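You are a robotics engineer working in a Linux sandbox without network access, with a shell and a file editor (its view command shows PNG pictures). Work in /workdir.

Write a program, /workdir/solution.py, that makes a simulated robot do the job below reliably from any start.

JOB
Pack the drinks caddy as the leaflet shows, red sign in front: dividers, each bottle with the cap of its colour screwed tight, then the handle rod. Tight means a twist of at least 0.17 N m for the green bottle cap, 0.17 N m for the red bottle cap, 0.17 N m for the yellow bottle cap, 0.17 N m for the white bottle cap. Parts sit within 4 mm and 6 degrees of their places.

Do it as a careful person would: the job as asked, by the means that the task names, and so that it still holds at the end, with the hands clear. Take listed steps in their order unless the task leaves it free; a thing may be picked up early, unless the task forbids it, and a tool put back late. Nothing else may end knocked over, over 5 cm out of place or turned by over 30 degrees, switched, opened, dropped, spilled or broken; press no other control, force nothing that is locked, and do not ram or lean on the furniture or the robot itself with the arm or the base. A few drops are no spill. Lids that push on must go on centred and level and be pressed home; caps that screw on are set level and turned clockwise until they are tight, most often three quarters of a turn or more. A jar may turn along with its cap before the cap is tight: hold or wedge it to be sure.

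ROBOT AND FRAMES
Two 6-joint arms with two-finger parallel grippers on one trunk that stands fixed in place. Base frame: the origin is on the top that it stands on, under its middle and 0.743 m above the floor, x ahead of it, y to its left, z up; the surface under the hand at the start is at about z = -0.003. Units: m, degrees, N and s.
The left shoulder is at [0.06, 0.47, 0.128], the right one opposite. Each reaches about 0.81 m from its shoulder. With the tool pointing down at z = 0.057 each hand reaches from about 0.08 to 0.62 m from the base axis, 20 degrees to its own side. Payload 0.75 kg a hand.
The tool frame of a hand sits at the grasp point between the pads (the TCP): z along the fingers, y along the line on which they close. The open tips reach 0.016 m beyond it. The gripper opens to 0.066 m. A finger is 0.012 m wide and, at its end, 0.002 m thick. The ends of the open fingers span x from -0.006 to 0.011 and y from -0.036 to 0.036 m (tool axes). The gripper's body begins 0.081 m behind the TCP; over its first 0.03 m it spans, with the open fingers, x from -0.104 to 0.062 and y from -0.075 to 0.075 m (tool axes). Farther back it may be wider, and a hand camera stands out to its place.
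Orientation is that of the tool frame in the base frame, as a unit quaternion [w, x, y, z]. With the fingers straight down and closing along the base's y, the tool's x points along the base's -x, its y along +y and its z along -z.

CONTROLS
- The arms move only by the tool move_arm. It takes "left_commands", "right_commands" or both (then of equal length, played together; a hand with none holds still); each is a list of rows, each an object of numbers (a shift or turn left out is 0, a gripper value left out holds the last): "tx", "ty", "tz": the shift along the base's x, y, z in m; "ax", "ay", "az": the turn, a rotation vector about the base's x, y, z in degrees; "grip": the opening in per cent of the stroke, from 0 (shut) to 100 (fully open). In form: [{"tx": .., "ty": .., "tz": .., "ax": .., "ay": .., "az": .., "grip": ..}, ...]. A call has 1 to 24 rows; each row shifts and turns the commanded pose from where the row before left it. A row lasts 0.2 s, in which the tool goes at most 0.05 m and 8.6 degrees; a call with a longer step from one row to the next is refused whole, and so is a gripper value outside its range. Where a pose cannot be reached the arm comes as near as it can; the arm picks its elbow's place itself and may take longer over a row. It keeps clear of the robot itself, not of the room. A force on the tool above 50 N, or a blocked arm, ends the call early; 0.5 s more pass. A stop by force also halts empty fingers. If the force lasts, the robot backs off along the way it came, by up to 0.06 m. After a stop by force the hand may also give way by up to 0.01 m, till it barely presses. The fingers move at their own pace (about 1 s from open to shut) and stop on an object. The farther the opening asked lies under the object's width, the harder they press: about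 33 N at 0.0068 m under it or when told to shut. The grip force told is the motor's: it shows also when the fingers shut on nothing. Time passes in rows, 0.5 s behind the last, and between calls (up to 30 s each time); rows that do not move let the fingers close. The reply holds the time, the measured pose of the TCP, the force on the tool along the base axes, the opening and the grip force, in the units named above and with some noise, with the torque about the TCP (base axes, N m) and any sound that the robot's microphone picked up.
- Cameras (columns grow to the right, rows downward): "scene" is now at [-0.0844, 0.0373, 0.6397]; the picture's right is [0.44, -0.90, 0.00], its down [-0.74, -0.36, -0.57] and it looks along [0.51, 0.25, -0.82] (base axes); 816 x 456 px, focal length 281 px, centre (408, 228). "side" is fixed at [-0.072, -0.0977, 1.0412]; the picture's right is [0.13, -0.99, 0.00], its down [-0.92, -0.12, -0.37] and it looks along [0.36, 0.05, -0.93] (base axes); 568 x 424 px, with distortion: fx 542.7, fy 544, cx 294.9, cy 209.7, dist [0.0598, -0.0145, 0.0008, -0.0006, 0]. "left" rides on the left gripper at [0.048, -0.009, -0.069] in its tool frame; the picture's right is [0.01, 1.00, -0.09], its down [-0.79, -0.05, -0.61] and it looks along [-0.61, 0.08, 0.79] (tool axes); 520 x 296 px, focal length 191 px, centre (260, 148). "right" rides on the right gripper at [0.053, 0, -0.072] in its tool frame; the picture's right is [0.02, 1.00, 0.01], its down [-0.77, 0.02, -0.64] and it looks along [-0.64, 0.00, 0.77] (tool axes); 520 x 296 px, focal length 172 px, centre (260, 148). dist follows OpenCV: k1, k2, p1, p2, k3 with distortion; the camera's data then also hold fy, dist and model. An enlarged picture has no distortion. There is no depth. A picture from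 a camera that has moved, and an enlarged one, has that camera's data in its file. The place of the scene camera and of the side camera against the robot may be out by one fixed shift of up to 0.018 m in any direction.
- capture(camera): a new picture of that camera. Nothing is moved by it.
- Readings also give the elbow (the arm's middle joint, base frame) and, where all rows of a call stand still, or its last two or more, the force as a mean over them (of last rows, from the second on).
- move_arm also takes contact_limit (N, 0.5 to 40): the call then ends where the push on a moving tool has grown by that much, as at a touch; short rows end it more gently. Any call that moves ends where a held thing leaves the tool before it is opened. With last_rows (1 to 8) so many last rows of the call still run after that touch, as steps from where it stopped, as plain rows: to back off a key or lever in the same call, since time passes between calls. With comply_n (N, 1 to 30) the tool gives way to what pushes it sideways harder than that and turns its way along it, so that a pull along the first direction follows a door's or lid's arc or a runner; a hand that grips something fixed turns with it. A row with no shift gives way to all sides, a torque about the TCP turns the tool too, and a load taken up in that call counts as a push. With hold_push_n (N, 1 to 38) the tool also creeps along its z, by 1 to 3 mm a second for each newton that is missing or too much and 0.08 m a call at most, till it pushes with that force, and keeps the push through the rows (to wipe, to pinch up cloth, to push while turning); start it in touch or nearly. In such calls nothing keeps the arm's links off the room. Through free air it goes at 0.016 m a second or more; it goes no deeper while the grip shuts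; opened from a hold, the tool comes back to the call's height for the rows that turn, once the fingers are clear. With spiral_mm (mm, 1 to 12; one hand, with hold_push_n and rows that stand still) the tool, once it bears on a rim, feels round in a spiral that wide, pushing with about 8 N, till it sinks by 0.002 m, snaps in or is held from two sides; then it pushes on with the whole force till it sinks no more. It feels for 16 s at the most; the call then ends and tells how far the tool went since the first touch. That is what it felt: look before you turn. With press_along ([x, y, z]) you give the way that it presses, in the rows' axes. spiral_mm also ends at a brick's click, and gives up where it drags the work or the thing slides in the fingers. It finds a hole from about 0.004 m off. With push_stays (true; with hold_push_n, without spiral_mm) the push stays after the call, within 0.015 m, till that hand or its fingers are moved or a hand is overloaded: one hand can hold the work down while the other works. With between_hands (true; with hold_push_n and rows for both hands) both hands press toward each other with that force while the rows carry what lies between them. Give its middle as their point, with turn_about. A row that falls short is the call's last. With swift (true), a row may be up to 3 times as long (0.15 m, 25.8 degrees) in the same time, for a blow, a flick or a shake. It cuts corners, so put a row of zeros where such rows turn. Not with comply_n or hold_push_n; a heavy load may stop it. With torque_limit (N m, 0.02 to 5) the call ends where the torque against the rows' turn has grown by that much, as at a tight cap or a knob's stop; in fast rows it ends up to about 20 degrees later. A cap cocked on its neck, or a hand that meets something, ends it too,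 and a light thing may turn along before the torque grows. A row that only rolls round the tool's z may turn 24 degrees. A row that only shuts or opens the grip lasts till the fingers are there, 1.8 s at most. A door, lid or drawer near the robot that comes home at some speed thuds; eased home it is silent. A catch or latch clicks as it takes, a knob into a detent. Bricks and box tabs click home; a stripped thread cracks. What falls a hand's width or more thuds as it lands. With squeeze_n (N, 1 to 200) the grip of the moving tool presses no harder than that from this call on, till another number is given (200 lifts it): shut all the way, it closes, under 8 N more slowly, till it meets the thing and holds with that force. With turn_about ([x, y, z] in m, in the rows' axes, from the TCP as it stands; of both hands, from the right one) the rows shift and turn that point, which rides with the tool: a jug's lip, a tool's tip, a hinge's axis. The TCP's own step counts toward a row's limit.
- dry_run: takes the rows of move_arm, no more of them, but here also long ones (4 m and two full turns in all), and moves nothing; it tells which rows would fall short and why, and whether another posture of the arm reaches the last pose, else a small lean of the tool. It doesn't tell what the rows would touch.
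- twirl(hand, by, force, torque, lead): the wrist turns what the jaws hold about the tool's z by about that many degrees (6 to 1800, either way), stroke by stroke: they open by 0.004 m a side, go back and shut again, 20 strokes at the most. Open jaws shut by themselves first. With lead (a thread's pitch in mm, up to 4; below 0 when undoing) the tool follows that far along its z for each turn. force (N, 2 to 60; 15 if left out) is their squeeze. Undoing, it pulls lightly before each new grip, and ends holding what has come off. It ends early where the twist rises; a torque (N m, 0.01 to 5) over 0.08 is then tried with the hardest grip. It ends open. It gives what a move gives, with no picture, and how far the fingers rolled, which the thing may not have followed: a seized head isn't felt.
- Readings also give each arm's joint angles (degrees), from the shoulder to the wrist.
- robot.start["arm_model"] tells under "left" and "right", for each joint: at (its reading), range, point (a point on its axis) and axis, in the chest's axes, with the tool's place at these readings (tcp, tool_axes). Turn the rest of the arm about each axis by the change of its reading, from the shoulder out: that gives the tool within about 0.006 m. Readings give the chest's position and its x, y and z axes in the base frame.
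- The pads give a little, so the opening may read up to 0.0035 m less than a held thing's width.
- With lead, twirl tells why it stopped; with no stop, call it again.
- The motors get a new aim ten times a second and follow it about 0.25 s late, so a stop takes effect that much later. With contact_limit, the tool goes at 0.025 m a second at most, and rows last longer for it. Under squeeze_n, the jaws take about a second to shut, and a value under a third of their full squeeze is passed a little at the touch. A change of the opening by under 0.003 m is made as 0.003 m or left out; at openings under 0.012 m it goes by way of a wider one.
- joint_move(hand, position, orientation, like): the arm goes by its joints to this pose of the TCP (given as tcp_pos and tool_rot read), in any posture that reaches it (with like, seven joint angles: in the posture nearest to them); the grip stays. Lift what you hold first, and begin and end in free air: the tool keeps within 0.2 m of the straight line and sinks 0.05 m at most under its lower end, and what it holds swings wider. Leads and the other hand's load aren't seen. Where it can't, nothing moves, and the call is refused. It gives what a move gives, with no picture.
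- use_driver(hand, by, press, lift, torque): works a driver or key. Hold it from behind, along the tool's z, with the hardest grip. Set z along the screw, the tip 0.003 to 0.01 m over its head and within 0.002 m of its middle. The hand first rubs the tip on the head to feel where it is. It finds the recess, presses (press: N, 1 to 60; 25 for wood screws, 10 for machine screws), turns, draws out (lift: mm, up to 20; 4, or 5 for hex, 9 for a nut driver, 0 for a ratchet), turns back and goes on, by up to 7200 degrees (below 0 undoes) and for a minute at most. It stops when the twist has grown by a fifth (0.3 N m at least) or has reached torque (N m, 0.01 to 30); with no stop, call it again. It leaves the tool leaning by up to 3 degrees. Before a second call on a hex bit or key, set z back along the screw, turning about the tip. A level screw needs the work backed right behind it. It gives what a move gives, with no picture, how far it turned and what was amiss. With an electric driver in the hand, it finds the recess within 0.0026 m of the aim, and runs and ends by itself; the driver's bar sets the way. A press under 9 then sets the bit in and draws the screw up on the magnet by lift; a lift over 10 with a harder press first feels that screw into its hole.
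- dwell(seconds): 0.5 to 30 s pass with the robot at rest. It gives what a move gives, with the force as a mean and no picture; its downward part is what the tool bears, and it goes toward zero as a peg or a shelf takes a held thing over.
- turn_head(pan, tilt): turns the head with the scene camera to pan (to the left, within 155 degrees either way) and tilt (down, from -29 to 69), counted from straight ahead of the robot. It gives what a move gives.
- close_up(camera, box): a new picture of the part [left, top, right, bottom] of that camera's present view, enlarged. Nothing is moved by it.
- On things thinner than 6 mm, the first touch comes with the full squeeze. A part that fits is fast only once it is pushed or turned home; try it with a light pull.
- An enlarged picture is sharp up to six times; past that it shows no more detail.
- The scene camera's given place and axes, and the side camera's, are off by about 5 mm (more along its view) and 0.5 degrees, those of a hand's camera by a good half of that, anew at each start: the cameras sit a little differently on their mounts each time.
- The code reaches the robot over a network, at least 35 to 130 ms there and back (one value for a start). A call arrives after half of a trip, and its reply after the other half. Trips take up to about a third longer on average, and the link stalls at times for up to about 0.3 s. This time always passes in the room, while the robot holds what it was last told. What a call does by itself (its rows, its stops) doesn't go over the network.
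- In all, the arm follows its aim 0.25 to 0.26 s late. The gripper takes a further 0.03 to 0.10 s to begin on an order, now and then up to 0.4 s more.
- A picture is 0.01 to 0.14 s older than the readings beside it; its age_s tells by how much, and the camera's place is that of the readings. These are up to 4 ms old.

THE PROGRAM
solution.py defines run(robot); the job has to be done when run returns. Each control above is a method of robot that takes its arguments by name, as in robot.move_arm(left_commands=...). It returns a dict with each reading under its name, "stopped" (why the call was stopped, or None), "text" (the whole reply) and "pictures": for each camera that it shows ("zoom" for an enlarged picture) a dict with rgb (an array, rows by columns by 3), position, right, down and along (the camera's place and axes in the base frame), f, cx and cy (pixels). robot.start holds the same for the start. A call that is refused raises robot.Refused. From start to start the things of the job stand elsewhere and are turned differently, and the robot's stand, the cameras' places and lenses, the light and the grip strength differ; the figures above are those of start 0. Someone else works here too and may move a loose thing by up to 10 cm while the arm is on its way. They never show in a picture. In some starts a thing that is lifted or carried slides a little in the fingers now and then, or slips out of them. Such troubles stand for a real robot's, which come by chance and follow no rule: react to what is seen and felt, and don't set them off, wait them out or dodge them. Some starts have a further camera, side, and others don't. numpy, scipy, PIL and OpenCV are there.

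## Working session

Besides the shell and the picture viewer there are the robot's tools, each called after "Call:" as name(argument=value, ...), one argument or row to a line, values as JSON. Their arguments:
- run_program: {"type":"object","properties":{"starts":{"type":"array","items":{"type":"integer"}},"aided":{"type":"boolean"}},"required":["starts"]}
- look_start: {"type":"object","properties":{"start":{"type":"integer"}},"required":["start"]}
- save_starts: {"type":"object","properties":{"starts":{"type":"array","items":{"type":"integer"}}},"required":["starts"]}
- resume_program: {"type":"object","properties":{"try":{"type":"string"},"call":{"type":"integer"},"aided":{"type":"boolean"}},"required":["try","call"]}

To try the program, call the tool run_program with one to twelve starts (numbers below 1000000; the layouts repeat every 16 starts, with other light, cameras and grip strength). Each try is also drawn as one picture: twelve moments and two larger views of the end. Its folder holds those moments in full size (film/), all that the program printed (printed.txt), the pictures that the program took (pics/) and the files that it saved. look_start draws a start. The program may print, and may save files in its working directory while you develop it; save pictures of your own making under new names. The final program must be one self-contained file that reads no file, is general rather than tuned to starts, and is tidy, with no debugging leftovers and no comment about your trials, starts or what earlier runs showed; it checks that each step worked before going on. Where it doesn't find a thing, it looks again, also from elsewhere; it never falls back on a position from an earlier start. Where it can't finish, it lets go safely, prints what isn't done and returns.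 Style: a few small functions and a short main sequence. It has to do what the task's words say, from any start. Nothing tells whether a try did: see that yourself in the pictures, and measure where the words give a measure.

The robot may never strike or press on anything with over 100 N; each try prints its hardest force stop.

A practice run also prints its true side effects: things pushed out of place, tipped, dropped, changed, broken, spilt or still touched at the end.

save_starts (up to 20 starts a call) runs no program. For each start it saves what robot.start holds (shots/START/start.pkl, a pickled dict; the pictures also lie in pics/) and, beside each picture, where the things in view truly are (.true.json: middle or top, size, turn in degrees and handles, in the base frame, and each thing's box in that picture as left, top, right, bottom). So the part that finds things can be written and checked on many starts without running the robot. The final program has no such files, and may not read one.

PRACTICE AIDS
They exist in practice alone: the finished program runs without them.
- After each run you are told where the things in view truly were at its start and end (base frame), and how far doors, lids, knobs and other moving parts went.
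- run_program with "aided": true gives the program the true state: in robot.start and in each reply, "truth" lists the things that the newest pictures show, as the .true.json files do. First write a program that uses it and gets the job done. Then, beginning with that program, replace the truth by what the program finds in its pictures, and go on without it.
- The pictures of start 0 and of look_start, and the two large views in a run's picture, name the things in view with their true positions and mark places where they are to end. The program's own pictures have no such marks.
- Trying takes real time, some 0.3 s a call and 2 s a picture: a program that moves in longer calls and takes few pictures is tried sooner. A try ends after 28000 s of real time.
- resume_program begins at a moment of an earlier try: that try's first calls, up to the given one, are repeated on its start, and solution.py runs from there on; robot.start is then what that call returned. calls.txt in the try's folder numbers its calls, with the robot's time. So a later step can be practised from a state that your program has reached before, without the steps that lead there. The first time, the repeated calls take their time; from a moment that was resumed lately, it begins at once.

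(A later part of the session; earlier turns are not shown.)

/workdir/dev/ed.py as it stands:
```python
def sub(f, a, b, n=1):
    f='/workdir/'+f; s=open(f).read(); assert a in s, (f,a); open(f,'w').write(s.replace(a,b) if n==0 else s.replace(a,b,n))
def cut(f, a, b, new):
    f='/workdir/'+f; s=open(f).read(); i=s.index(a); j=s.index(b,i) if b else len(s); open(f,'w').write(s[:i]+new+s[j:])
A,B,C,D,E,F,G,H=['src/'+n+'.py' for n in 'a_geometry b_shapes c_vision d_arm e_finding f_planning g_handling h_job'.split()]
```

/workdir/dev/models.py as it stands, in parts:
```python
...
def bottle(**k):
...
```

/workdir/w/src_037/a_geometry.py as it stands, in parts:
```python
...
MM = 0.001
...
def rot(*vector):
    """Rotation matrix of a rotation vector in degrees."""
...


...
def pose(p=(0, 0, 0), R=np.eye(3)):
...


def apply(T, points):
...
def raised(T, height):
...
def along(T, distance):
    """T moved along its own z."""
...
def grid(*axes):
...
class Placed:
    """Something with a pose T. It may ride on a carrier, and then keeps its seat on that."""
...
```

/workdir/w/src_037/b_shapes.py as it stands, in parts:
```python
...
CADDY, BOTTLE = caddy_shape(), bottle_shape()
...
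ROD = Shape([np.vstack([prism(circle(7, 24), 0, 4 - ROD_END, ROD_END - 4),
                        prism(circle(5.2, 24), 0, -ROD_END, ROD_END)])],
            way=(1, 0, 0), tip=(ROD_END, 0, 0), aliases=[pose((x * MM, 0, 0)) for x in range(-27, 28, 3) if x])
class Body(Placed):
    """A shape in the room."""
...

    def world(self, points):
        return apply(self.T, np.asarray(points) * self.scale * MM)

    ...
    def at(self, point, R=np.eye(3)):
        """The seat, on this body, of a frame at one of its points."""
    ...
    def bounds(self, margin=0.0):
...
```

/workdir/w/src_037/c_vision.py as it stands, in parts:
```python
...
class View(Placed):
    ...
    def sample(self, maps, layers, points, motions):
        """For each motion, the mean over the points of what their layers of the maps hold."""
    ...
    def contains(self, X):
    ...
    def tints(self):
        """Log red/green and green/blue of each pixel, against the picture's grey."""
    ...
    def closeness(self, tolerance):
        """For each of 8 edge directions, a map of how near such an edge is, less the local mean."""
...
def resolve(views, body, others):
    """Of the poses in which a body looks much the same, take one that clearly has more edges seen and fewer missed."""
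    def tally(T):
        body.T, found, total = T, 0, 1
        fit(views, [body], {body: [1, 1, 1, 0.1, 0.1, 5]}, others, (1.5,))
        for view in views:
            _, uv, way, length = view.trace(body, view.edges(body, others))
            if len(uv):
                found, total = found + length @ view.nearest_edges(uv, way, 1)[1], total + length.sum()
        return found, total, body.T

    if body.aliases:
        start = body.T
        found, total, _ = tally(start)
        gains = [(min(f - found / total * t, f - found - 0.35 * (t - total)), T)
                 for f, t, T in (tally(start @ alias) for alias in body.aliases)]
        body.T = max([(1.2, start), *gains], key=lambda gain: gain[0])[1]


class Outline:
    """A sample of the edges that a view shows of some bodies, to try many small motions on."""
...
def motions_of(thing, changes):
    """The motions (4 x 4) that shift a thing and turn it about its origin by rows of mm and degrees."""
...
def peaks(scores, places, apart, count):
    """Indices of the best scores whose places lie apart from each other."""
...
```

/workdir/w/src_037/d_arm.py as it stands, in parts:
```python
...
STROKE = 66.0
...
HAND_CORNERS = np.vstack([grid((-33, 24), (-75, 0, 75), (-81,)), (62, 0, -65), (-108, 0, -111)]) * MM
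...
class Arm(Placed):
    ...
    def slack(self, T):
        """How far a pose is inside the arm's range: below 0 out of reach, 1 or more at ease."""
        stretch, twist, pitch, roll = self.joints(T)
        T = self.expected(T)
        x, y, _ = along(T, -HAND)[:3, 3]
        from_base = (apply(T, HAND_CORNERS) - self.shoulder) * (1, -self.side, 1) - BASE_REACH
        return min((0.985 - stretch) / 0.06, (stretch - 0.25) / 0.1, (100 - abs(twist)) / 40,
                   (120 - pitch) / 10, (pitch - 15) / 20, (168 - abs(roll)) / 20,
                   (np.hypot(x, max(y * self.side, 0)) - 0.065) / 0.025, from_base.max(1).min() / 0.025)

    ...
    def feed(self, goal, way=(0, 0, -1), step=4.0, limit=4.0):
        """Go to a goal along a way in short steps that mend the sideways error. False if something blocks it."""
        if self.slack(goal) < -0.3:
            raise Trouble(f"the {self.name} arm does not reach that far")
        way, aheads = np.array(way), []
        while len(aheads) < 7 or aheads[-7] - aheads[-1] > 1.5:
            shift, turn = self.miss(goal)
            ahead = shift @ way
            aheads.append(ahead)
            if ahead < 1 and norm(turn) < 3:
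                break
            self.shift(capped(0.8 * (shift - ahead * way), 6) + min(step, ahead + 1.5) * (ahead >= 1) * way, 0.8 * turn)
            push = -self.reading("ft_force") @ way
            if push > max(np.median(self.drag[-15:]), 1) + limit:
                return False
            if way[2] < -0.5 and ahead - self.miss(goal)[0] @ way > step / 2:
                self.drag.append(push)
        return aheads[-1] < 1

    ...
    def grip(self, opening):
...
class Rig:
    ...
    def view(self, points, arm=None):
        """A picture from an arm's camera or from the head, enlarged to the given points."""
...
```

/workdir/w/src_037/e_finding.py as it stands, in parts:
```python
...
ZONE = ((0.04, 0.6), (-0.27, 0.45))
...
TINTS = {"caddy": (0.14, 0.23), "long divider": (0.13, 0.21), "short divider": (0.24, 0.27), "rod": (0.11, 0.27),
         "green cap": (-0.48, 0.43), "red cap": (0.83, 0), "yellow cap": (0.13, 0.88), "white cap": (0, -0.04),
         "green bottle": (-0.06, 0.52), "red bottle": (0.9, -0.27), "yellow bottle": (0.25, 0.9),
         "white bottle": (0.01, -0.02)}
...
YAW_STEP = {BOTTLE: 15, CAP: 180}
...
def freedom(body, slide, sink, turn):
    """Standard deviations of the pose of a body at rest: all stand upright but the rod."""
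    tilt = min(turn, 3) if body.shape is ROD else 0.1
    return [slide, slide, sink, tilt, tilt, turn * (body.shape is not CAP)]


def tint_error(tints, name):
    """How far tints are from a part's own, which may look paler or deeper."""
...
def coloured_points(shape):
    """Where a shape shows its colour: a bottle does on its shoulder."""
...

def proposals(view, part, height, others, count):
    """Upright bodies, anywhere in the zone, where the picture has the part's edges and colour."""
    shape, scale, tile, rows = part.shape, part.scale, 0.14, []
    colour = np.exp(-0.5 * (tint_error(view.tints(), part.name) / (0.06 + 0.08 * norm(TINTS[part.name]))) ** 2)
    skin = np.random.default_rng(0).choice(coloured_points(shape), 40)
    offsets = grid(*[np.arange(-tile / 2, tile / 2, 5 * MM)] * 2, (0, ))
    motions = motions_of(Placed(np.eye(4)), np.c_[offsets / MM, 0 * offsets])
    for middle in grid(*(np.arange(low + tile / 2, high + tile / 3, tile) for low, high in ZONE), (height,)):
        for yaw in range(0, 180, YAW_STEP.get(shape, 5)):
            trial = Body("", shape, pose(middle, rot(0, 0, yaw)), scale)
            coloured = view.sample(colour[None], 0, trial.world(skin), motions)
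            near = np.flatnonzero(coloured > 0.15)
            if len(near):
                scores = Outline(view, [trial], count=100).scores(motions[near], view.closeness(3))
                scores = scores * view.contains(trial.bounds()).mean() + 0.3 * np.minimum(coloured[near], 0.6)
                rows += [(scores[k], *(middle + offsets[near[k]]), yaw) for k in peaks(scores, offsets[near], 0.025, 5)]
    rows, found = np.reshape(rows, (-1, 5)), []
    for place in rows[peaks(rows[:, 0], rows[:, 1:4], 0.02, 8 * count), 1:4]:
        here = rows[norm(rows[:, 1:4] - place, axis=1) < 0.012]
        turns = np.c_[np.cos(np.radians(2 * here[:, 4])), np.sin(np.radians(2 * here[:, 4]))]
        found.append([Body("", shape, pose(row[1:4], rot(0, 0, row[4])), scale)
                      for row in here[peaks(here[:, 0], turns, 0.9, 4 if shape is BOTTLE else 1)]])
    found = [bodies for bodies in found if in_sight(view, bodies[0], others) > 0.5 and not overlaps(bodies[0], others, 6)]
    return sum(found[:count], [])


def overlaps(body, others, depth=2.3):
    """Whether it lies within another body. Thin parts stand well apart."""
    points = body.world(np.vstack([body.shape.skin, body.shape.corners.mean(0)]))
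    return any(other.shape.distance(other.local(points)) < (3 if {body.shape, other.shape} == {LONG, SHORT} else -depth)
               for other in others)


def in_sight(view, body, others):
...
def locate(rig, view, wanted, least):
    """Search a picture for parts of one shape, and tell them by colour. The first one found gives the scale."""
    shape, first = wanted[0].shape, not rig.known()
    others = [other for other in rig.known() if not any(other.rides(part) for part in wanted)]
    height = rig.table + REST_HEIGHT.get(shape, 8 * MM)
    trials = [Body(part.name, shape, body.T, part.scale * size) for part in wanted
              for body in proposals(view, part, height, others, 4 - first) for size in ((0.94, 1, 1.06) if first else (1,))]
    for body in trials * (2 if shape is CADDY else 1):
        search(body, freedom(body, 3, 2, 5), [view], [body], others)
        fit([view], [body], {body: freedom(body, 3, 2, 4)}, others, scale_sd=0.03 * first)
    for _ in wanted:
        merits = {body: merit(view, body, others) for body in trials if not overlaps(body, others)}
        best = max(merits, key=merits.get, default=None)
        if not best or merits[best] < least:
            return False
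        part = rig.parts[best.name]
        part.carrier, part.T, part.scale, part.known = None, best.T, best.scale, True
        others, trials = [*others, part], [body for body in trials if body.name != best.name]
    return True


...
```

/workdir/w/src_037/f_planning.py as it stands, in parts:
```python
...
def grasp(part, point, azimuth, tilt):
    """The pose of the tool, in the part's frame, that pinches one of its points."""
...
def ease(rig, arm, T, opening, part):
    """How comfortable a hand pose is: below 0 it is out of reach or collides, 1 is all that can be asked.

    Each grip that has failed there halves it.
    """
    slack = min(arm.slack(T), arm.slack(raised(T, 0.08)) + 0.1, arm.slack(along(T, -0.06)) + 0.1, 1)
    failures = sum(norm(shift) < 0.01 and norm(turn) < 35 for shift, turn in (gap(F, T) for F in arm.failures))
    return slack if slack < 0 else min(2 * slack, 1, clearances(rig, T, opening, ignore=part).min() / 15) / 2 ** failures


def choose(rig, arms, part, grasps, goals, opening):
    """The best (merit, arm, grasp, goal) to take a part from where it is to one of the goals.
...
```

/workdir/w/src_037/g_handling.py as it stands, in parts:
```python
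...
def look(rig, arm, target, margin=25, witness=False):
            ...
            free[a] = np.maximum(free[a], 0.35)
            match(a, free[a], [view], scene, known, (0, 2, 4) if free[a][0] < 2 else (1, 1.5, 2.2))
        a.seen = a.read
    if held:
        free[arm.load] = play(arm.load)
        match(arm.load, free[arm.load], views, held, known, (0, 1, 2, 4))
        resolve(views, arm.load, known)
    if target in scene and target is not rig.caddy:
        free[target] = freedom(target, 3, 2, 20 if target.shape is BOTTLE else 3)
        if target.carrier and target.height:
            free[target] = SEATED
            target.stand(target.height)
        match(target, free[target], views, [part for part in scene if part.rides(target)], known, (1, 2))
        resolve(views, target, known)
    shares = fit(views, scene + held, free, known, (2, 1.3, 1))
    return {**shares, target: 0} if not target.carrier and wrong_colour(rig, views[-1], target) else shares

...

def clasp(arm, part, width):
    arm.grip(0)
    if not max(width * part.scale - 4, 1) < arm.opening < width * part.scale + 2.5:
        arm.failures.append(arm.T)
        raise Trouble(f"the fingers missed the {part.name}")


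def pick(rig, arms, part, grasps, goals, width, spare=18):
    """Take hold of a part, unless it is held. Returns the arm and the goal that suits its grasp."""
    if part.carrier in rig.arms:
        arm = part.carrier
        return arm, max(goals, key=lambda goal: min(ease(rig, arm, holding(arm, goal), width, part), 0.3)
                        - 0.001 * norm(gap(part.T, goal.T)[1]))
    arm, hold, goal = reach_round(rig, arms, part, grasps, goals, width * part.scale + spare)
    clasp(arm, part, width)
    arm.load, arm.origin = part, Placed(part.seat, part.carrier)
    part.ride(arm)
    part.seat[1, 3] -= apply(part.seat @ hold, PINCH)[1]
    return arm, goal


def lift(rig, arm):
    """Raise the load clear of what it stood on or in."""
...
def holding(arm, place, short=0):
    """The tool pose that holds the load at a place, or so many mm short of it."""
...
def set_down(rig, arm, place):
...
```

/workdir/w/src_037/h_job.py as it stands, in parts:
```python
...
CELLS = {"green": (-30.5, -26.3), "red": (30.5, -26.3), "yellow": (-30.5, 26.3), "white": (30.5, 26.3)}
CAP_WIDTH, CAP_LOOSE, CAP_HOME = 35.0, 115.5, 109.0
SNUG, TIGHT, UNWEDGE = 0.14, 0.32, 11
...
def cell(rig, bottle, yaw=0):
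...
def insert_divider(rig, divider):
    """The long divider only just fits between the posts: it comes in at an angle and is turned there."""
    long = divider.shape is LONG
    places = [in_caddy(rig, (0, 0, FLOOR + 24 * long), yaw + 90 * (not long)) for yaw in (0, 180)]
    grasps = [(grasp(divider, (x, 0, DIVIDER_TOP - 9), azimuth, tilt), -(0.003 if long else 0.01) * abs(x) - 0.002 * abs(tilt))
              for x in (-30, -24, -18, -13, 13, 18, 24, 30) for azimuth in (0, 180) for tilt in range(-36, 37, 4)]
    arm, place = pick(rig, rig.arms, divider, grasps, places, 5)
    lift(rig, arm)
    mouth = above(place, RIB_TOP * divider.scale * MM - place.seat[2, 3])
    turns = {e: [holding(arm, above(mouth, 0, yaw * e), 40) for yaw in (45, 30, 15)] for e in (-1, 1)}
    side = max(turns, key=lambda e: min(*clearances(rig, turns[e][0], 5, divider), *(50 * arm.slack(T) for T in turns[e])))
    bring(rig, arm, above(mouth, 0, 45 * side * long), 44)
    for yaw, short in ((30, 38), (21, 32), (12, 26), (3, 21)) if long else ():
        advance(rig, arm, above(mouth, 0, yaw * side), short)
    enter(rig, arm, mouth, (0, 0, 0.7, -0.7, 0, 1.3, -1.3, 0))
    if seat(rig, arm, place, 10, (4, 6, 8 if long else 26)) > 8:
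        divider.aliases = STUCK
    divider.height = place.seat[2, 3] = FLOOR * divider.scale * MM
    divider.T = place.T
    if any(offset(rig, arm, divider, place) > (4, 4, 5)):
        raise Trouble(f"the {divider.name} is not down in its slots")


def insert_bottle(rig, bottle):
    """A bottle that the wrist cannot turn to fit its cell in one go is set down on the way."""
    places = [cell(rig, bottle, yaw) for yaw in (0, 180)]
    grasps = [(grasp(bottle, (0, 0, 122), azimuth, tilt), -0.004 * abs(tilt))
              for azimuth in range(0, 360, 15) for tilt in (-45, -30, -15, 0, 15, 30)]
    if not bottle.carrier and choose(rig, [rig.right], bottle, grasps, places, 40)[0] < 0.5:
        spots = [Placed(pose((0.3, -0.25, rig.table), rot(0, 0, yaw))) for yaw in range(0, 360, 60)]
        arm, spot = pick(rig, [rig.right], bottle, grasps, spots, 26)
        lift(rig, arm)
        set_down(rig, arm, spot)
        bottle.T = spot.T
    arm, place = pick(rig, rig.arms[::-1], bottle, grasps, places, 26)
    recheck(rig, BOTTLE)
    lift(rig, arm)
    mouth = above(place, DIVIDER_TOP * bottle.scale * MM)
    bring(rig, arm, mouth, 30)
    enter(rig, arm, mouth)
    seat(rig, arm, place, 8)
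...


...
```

View /workdir/w/m.png

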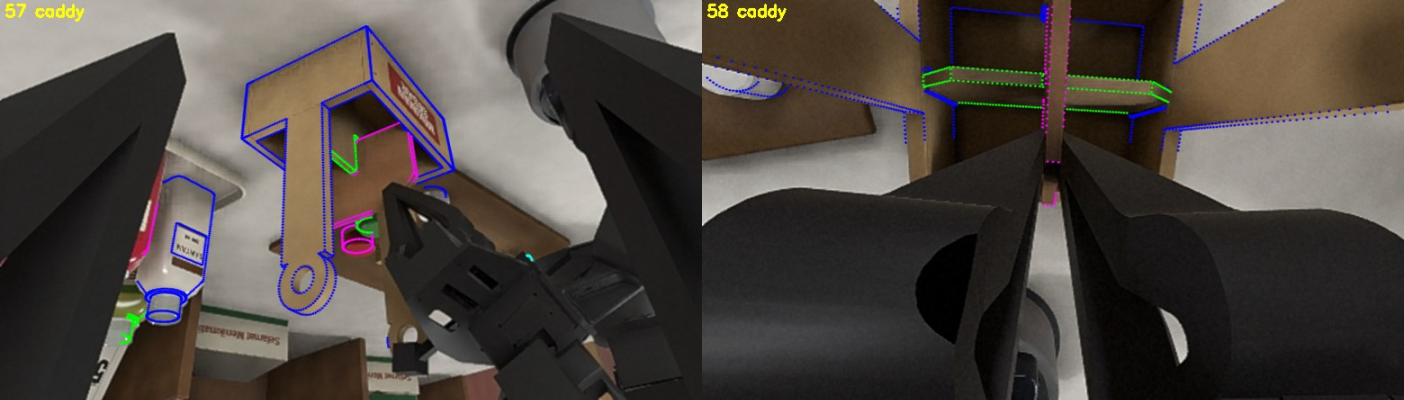

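```bash
cd /workdir && python3 - <<'E'
exec(open('/workdir/dev/ed.py').read())
sub(D,"- 0.065) / 0.025,","- 0.065) / 0.045,")
sub(D,"if self.slack(goal) < -0.3:","if self.slack(goal) < -0.08 * (1 + self.rig.retries):")
sub(H,"(4, 6, 8 if long else 26)","(4, 6, 8) if long else (4, 36, 40)")
sub(B,'''    def world(self, points):''','''    def lies(self):
        return self.shape is ROD or self.T[2, 2] < 0.5

    def world(self, points):''')
sub(C,"    if body.aliases:\n","    if body.aliases and not (body.shape is BOTTLE and body.lies()):\n")
sub(E,'''    """Standard deviations of the pose of a body at rest: all stand upright but the rod."""
    tilt = min(turn, 3) if body.shape is ROD else 0.1''','''    """Standard deviations of the pose of a body at rest."""
    tilt = min(turn, 3) if body.lies() else 0.1''')
cut(E,"def proposals(","def overlaps",'''def postures(part, fallen):
    """The poses in which a part may rest on the origin."""
    poses = [pose(R=rot(0, 0, yaw)) for yaw in range(0, 180, YAW_STEP.get(part.shape, 5))]
    if fallen and part.shape is BOTTLE:
        poses += [pose(R=rot(0, 0, yaw)) @ part.at((0, 55, height), rot(90, 0, 0) @ rot(0, 0, roll))
                  for yaw in range(0, 360, 9) for height, roll in ((19, 0), (24, 90))]
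    return np.array(poses)


def proposals(view, part, poses, height, others, count):
    """Bodies in those poses, anywhere in the zone, where the picture has the part's edges and colour."""
    shape, scale, tile, rows = part.shape, part.scale, 0.14, []
    colour = np.exp(-0.5 * (tint_error(view.tints(), part.name) / (0.06 + 0.08 * norm(TINTS[part.name]))) ** 2)
    skin = np.random.default_rng(0).choice(coloured_points(shape), 40)
    offsets = grid(*[np.arange(-tile / 2, tile / 2, 5 * MM)] * 2, (0, ))
    motions = motions_of(Placed(np.eye(4)), np.c_[offsets / MM, 0 * offsets])
    for middle in grid(*(np.arange(low + tile / 2, high + tile / 3, tile) for low, high in ZONE), (height,)):
        for n, T in enumerate(poses):
            trial = Body("", shape, pose(middle) @ T, scale)
            coloured = view.sample(colour[None], 0, trial.world(skin), motions)
            near = np.flatnonzero(coloured > 0.15)
            if len(near):
                scores = Outline(view, [trial], count=100).scores(motions[near], view.closeness(3))
                scores = scores * view.contains(trial.bounds()).mean() + 0.3 * np.minimum(coloured[near], 0.6)
                rows += [(scores[k], *(middle + offsets[near[k]]), n) for k in peaks(scores, offsets[near], 0.025, 5)]
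    rows, found = np.reshape(rows, (-1, 5)), []
    looks = np.array([[*np.outer(T[:3, 0], T[:3, 0]).flat, *T[:3, 2]] for T in poses])
    for place in rows[peaks(rows[:, 0], rows[:, 1:4], 0.02, 8 * count), 1:4]:
        here = rows[norm(rows[:, 1:4] - place, axis=1) < 0.012]
        best = here[peaks(here[:, 0], looks[np.int32(here[:, 4])], 0.64, 4 if shape is BOTTLE else 1)]
        found.append([Body("", shape, pose(row[1:4]) @ poses[int(row[4])], scale) for row in best])
    found = [bodies for bodies in found if in_sight(view, bodies[0], others) > 0.5 and not overlaps(bodies[0], others, 6)]
    return sum(found[:count], [])


''')
sub(E,'''              for body in proposals(view, part, height, others, 4 - first) for size in ((0.94, 1, 1.06) if first else (1,))]''','''              for body in proposals(view, part, postures(part, rig.retries), height, others, 4 - first + rig.retries)
              for size in ((0.94, 1, 1.06) if first else (1,))]''')
sub(G,"20 if target.shape is BOTTLE else 3","20 if target.shape is BOTTLE and not target.lies() else 3")
sub(F,'''    slack = min(arm.slack(T), arm.slack(raised(T, 0.08)) + 0.1, arm.slack(along(T, -0.06)) + 0.1, 1)
''','''    over_table = (apply(T, HAND_CORNERS)[:, 2].min() - rig.table - 0.024) / 0.03
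    slack = min(arm.slack(T), arm.slack(raised(T, 0.08)) + 0.1, arm.slack(along(T, -0.06)) + 0.1, over_table)
''')
cut(G,"def clasp(arm, part, width):","        arm.failures.append(arm.T)",'''def clasp(arm, part, widths):
    """Shut the fingers, and check that they stop at one of the part's widths."""
    arm.grip(0)
    if not any(max(width - 4, 1) < arm.opening < width + 2.5 for width in np.ravel(widths) * part.scale):
''')
sub(G,"def pick(rig, arms, part, grasps, goals, width, spare=18):","def pick(rig, arms, part, grasps, goals, widths, spare=18):")
sub(G,"holding(arm, goal), width, part), 0.3)","holding(arm, goal), arm.opening, part), 0.3)")
sub(G,'''goals, width * part.scale + spare)
    clasp(arm, part, width)''','''goals, min(np.max(widths) * part.scale + spare, STROKE))
    clasp(arm, part, widths)''')
cut(H,"def insert_bottle(rig, bottle):","    arm, place = pick(rig, rig.arms[::-1], bottle",'''def stand_aside(rig, bottle, grasps, widths):
    """Stand a bottle upright on a free spot of the table."""
    spots = [Placed(pose((*spot, rig.table), rot(0, 0, yaw))) for spot in FREE_SPOTS for yaw in range(0, 360, 30)]
    arm, spot = pick(rig, rig.arms[::-1], bottle, grasps, spots, widths)
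    lift(rig, arm)
    set_down(rig, arm, spot)
    bottle.T = spot.T


def insert_bottle(rig, bottle):
    """A bottle that has fallen over, or that the wrist cannot turn to fit its cell in one go, is stood aside first."""
    places = [cell(rig, bottle, yaw) for yaw in (0, 180)]
    grasps = [(grasp(bottle, (0, 0, 122), azimuth, tilt), -0.004 * abs(tilt))
              for azimuth in range(0, 360, 15) for tilt in (-45, -30, -15, 0, 15, 30)]
    if bottle.lies() or bottle.carrier in rig.arms and bottle.carrier.opening > 32:
        stand_aside(rig, bottle, [(grasp(bottle, (0, 0, 72), azimuth, side * tilt), 0) for azimuth in range(0, 360, 90)
                                  for side in (-1, 1) for tilt in range(45, 76, 6)], (40, 50))
    if not bottle.carrier and choose(rig, [rig.right], bottle, grasps, places, 40)[0] < 0.5:
        stand_aside(rig, bottle, grasps, 26)
''')
sub(H,"CAP_WIDTH, CAP_LOOSE","FREE_SPOTS = ((0.3, -0.25), (0.06, 0.15))\nCAP_WIDTH, CAP_LOOSE")
E
grep -n "ZONE\|IN_SIGHT" src/*.py | cut -c1-140; ls runs/037_start15/pics | tail -32 | tr '\n' ' '; grep -n "close_up" runs/037_start15/calls.txt | tail -22 | cut -d' ' -f1 | tr '\n' ' '; cat runs/037_start15/pics/$(ls runs/037_start15/pics | grep json | tail -1) | head -c 600
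```

```text
src/e_finding.py:3:ZONE = ((0.04, 0.6), (-0.27, 0.45))
src/e_finding.py:4:IN_SIGHT = np.array([(0.1, -0.2, 0), (0.1, 0.42, 0), (0.56, -0.22, 0.15), (0.52, 0.42, 0.05)])
src/e_finding.py:57:    for middle in grid(*(np.arange(low + tile / 2, high + tile / 3, tile) for low, high in ZONE), (height,)):
src/e_finding.py:149:    caddy.T, view = start, rig.view(IN_SIGHT)
src/e_finding.py:158:    view = loose and rig.view(IN_SIGHT)
src/g_handling.py:112:            find_missing(rig, rig.view(IN_SIGHT), least)
515_zoom.json 515_zoom.png 516_zoom.json 516_zoom.png 519_zoom.json 519_zoom.png 520_zoom.json 520_zoom.png 522_zoom.json 522_zoom.png 523_zoom.json 523_zoom.png 525_zoom.json 525_zoom.png 526_zoom.json 526_zoom.png 530_zoom.json 530_zoom.png 531_zoom.json 531_zoom.png 533_zoom.json 533_zoom.png 535_zoom.json 535_zoom.png 536_zoom.json 536_zoom.png 539_zoom.json 539_zoom.png 540_zoom.json 540_zoom.png 543_zoom.json 543_zoom.png 461:461 463:463 464:464 467:467 468:468 470:470 472:472 473:473 476:476 477:477 479:479 480:480 482:482 483:483 486:486 487:487 489:489 491:491 492:492 495:495 496:496 499:499 {"position": [-0.0777, 0.0116, 0.6385], "right": [0.1392, -0.9903, 0.0], "down": [-0.8207, -0.1154, -0.5596], "along": [0.5541, 0.0779, -0.8288], "f": 808.7, "cx": 302.9, "cy": 116.5, "age_s": 0.038}
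```

```bash
cd /workdir && wc -l src/* && cat dev/build.sh && cat src/a_geometry.py src/b_shapes.py
```

```text
  111 src/a_geometry.py
  191 src/b_shapes.py
  234 src/c_vision.py
  217 src/d_arm.py
  165 src/e_finding.py
   91 src/f_planning.py
  286 src/g_handling.py
  314 src/h_job.py
 1609 total
#!/bin/bash
# build.sh [experiment [checkpoint file]]
cd /workdir
if [ -z "$1" ]; then cat src/*.py > solution.py; else cat src/*.py dev/hook.py dev/$1.py > solution.py; fi
if [ -n "$2" ]; then echo "CP = '$(cat $2)'" >> solution.py; echo "FROM = ${3:-$(basename $2 .txt | cut -c4-)}" >> solution.py; fi
python3 -m py_compile solution.py
"""Pack the drinks caddy: dividers, bottles, caps, handle rod."""
from contextlib import contextmanager, suppress
from functools import lru_cache
from itertools import product

import cv2
import numpy as np
from numpy.linalg import inv, norm
from scipy.spatial import ConvexHull
from scipy.spatial.transform import Rotation

MM = 0.001


class Trouble(Exception):
    """A step that did not work."""


# ---------------------------------------------------------------- geometry

def rot(*vector):
    """Rotation matrix of a rotation vector in degrees."""
    return Rotation.from_rotvec(np.ravel(vector).astype(float), degrees=True).as_matrix()


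def rotvec(R):
    return Rotation.from_matrix(R[:3, :3]).as_rotvec(degrees=True)


def pose(p=(0, 0, 0), R=np.eye(3)):
    T = np.eye(4)
    T[:3, :3], T[:3, 3] = R, p
    return T


def apply(T, points):
    return np.asarray(points) @ T[:3, :3].T + T[:3, 3]


def nudged(T, shift=(0, 0, 0), turn=(0, 0, 0)):
    """T shifted, and turned about its own origin, along the base axes."""
    return pose(T[:3, 3] + shift, rot(turn) @ T[:3, :3])


def raised(T, height):
    return nudged(T, (0, 0, height))


def gap(A, B):
    """The shift and the turn that take pose A to pose B."""
    return B[:3, 3] - A[:3, 3], rotvec(B[:3, :3] @ A[:3, :3].T)


def along(T, distance):
    """T moved along its own z."""
    return nudged(T, distance * T[:3, 2])


def unit(v):
    return np.asarray(v, float) / norm(v)


def capped(v, most):
    return v * min(1, most / (norm(v) + 1e-9))


def heading(T):
    return np.degrees(np.arctan2(T[1, 0], T[0, 0]))


def wrap(angle, period=360):
    return (angle + period / 2) % period - period / 2


def grid(*axes):
    return np.stack(np.meshgrid(*axes, indexing="ij"), -1).reshape(-1, len(axes)).astype(float)


def span(half, step):
    n = np.ceil(half / step)
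    return np.arange(-n, n + 1) * step


class Placed:
    """Something with a pose T. It may ride on a carrier, and then keeps its seat on that."""

    def __init__(self, seat, carrier=None):
        self.seat, self.carrier = seat, carrier

    @property
    def T(self):
        return self.carrier.T @ self.seat if self.carrier else self.seat

    @T.setter
    def T(self, T):
        self.seat = inv(self.carrier.T) @ T if self.carrier else T

    def ride(self, carrier):
        self.carrier, self.T = carrier, self.T

    def rides(self, thing):
        return self is thing or bool(self.carrier and self.carrier.rides(thing))

    def hinge(self, rider):
        """The frame in which a rider's small shifts and turns are told."""
        return pose(rider.T[:3, 3], self.T[:3, :3])

    def frame(self):
        return self.carrier.hinge(self) if self.carrier else pose(self.T[:3, 3])


# ---------------------------------------------------------------- shapes (mm, at scale 1)

ROOMY = 45


class Shape:
    """Convex solids and sample points on their edges. Marks add edges but hide nothing.

    It goes into its place along its way, tip first. Aliases are motions after which it looks much the same.
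    """

    def __init__(self, solids, marks=(), spacing=2.0, crease=0.8, way=(0, 0, -1), tip=(0, 0, 0), aliases=()):
        self.way, self.tip, self.aliases = np.array(way), tip, aliases
        hulls = [ConvexHull(points) for points in [*solids, *marks]]
        self.planes = [np.unique(h.equations.round(5), axis=0) for h in hulls[:len(solids)]]
        self.corners = np.vstack(solids)
        self.middle, self.radius = (self.corners.min(0) + self.corners.max(0)) / 2, norm(np.ptp(self.corners, axis=0)) / 2
        self.skin = np.vstack([self.surface(h) for h in hulls[:len(solids)]])
        rows = np.vstack([self.edge_rows(h, k, spacing) for k, h in enumerate(hulls)])
        points, n1, n2, owner = rows[:, :3], rows[:, 6:9], rows[:, 9:12], rows[:, 13]
        mark, sharp = owner >= len(solids), (n1 * n2).sum(1) < crease
        a, b, c = (self.inside(points + 0.1 * (i * n1 + j * n2), owner) & ~mark
                   for i, j in ((1, -1), (-1, 1), (1, 1)))
        concave = sharp & c & (a != b)
        n1[concave & a] *= -1
        n2[concave & b] *= -1
        keep = np.where(mark, sharp, ~(a | b | c) | concave)
        self.points, self.tangents, self.n1, self.n2 = np.split(rows[keep, :12], 4, axis=1)
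        self.lengths, self.sharp = rows[keep, 12], sharp[keep]

    @staticmethod
    def edge_rows(hull, owner, spacing):
        rows, normals = [], hull.equations[:, :3]
        for i, neighbours in enumerate(hull.neighbors):
            for j in neighbours[(neighbours > i) & (normals[neighbours] @ normals[i] < 0.9999)]:
                a, b = hull.points[np.intersect1d(hull.simplices[i], hull.simplices[j])]
                n = int(np.ceil(norm(b - a) / spacing))
                rest = np.r_[unit(b - a), normals[i], normals[j], norm(b - a) / n, owner]
                rows += [np.r_[a + (k + 0.5) / n * (b - a), rest] for k in range(n)]
        return np.array(rows)

    @staticmethod
    def surface(hull, spacing=6):
        weights = grid(*[np.linspace(0, 1, int(norm(np.ptp(hull.points, axis=0)) / spacing) + 2)] * 2)
        weights = weights[weights.sum(1) < 1.001]
        points = (np.c_[weights, 1 - weights.sum(1)] @ hull.points[hull.simplices]).reshape(-1, 3)
        return np.vstack([hull.points, points[np.unique(points // spacing, axis=0, return_index=True)[1]]])

    def distance(self, points):
        """How near the nearest of the points comes; below 0 if one is inside."""
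        near = points[((points > self.corners.min(0) - ROOMY) & (points < self.corners.max(0) + ROOMY)).all(1)]
        return min((p[:, :3] @ near.T + p[:, 3:]).max(0).min(initial=ROOMY) for p in self.planes)

    def inside(self, points, owner=-1):
        return np.any([((points @ p[:, :3].T + p[:, 3]).max(1) < 0) & (owner != k)
                       for k, p in enumerate(self.planes)], axis=0)

    def outline(self, eye):
        """The samples on silhouettes, and on creases that face the eye."""
        rays = eye - self.points
        front1, front2 = (rays * self.n1).sum(1) > 0, (rays * self.n2).sum(1) > 0
        return np.flatnonzero((front1 != front2) | (front1 & self.sharp))

    def hides(self, eye, points, margin=-0.15):
        rays = points - eye
        end, hidden = 1 - 0.5 / norm(rays, axis=1), np.zeros(len(points), bool)
        for p in self.planes:
            slope = rays @ p[:, :3].T + 1e-12
            t = -(p[:, :3] @ eye + p[:, 3] - margin) / slope
            enter, leave = np.where(slope < 0, t, 0).max(1), np.where(slope > 0, t, 1).min(1)
            hidden |= np.maximum(enter, 0) < np.minimum(leave, end)
        return hidden


def circle(radius, n=32):
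    a = np.arange(n) * 2 * np.pi / n
    return radius * np.c_[np.cos(a), np.sin(a)]


def prism(outline, axis, *levels):
    return np.vstack([np.insert(np.array(outline, float), axis, v, axis=1) for v in levels])


def rounded(a, b, c):
    corner = np.array([(a, b - c), (a - 0.3 * c, b - 0.3 * c), (a - c, b)])
    return np.vstack([corner * signs for signs in grid((-1, 1), (-1, 1))])


FLOOR, RIB_TOP, WALL_TOP, POST_X, HOLE_Z, CADDY_TOP = 8.0, 53.4, 55.2, 65.0, 179.0, 195.7
DIVIDER_TOP, NECK_TOP, ROD_END = 66.0, 124.0, 83.5


def caddy_shape():
    """x runs from post to post; the red sign is on the -y wall."""
    solids, marks = [grid((-60.4, 60.4), (-50.7, 50.7), (0, FLOOR))], []
    for e in (-1, 1):
        end = (e * 60.4, e * 69.5)
        solids += [grid((-69.5, 69.5), (e * 50.7, e * 57), (0, WALL_TOP)),
                   grid(end, (-57, 57), (0, WALL_TOP)),
                   grid(end, (-15.5, 15.5), (WALL_TOP, 166.5)),
                   prism(circle(CADDY_TOP - HOLE_Z) + (0, HOLE_Z), 0, *end)]
        marks.append(prism(circle(7.6, 24) + (0, HOLE_Z), 0, *end))
        for rib in ((-5.2, -3.2), (3.2, 5.2)):
            solids += [grid((e * 57.7, e * 60.4), rib, (FLOOR, RIB_TOP)),
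                       grid(rib, (e * 48, e * 50.7), (FLOOR, RIB_TOP))]
    return Shape(solids, marks)


def divider_shape(half, slot_on_top):
    top = DIVIDER_TOP
    side = [(half - 2, 0), (half, 4), (half, top - 18), (half - 18, top)]
    side += [(5, top), (3, top - 4), (3, 0)] if slot_on_top else [(3, top), (3, 4), (5, 0)]
    bridge = grid((-3, 3), (-2.5, 2.5), (0, 30) if slot_on_top else (30, top))
    return Shape([prism(np.array(side) * (e, 1), 1, -2.5, 2.5) for e in (-1, 1)] + [bridge])


def bottle_shape():
    body = np.vstack([prism(rounded(21, 16, 6.5), 2, 0), prism(rounded(25, 20, 6.5), 2, 3, 91.5),
                      prism(circle(15, 16), 2, 107)])
    collar, neck = prism(circle(16.6), 2, 107, 108.7), prism(circle(13), 2, 108.7, NECK_TOP)
    label = grid((-18, 18), (-20.1, 20.1), (51, 79.3))
    return Shape([body, collar, neck], [label], crease=0.3, aliases=[pose(R=rot(0, 0, yaw)) for yaw in range(20, 180, 20)])


def fingertip_shape(opening):
    """The last 26 mm of both fingers, in the tool frame."""
    g = opening / 2
    tips = Shape([np.vstack([grid((-1.3, 8.3), (e * g, e * (g + 1.8)), (16,)),
                             grid((-9.3, 14.2), (e * (g + 1.9), e * (g + 11.5)), (-10,))])
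                  for e in (-1, 1)], spacing=1, crease=-1)
    tips.n2[tips.points[:, 2] < -9] = tips.n1[tips.points[:, 2] < -9]
    return tips


@lru_cache(None)
def hand_shape(opening):
    """Fingers, rail, wrist and camera bracket, in the tool frame."""
    g = opening / 2
    sections = ((16, -1.3, 8.3, 0, 2), (-38, -19, 25, 3.5, 24), (-60, -28, 34, 5, 26), (-81, -18, 24, 5, 26))
    fingers = [np.vstack([grid((x0, x1), (e * (g + y0), e * (g + y1)), (z,)) for z, x0, x1, y0, y1 in sections])
               for e in (-1, 1)]
    boxes = (((-33, 24), (-75, 75), (-110, -81)), ((-38, 24), (-30, 30), (-230, -110)),
             ((-108, -38), (-22, 22), (-158, -111)), ((24, 62), (-10, 10), (-110, -85)))
    return Shape(fingers + [grid(*b) for b in boxes], spacing=200)


CADDY, BOTTLE = caddy_shape(), bottle_shape()
LONG, SHORT = divider_shape(60, True), divider_shape(50, False)
CAP = Shape([prism(circle(17.4), 2, 0, 17.3)])
ROD = Shape([np.vstack([prism(circle(7, 24), 0, 4 - ROD_END, ROD_END - 4),
                        prism(circle(5.2, 24), 0, -ROD_END, ROD_END)])],
            way=(1, 0, 0), tip=(ROD_END, 0, 0), aliases=[pose((x * MM, 0, 0)) for x in range(-27, 28, 3) if x])


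class Body(Placed):
    """A shape in the room."""

    def __init__(self, name, shape, seat=np.eye(4), scale=1.0, carrier=None):
        super().__init__(seat, carrier)
        self.name, self.shape, self.scale, self.known = name, shape, scale, False
        self.aliases, self.height = shape.aliases, None

    def stand(self, height):
        """Take it to rest upright on its carrier, at that height."""
        self.height, self.seat = height, pose((*self.seat[:2, 3], height), rot(0, 0, heading(self.seat)))

    def lies(self):
        return self.shape is ROD or self.T[2, 2] < 0.5

    def world(self, points):
        return apply(self.T, np.asarray(points) * self.scale * MM)

    def local(self, points):
        return apply(inv(self.T), points) / (self.scale * MM)

    def at(self, point, R=np.eye(3)):
        """The seat, on this body, of a frame at one of its points."""
        return pose(np.asarray(point) * self.scale * MM, R)

    def bounds(self, margin=0.0):
        corners = self.shape.corners
        return self.world(grid(*zip(corners.min(0) - margin, corners.max(0) + margin)))

    def distance(self, other):
        """How near another body comes, in mm, up to what counts as roomy."""
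        if norm(self.local(other.world(other.shape.middle)) - self.shape.middle) > 1.1 * (self.shape.radius + other.shape.radius) + ROOMY:
            return ROOMY
        return min(self.shape.distance(self.local(other.world(other.shape.points[::3]))),
                   other.shape.distance(other.local(self.world(self.shape.corners))))
```

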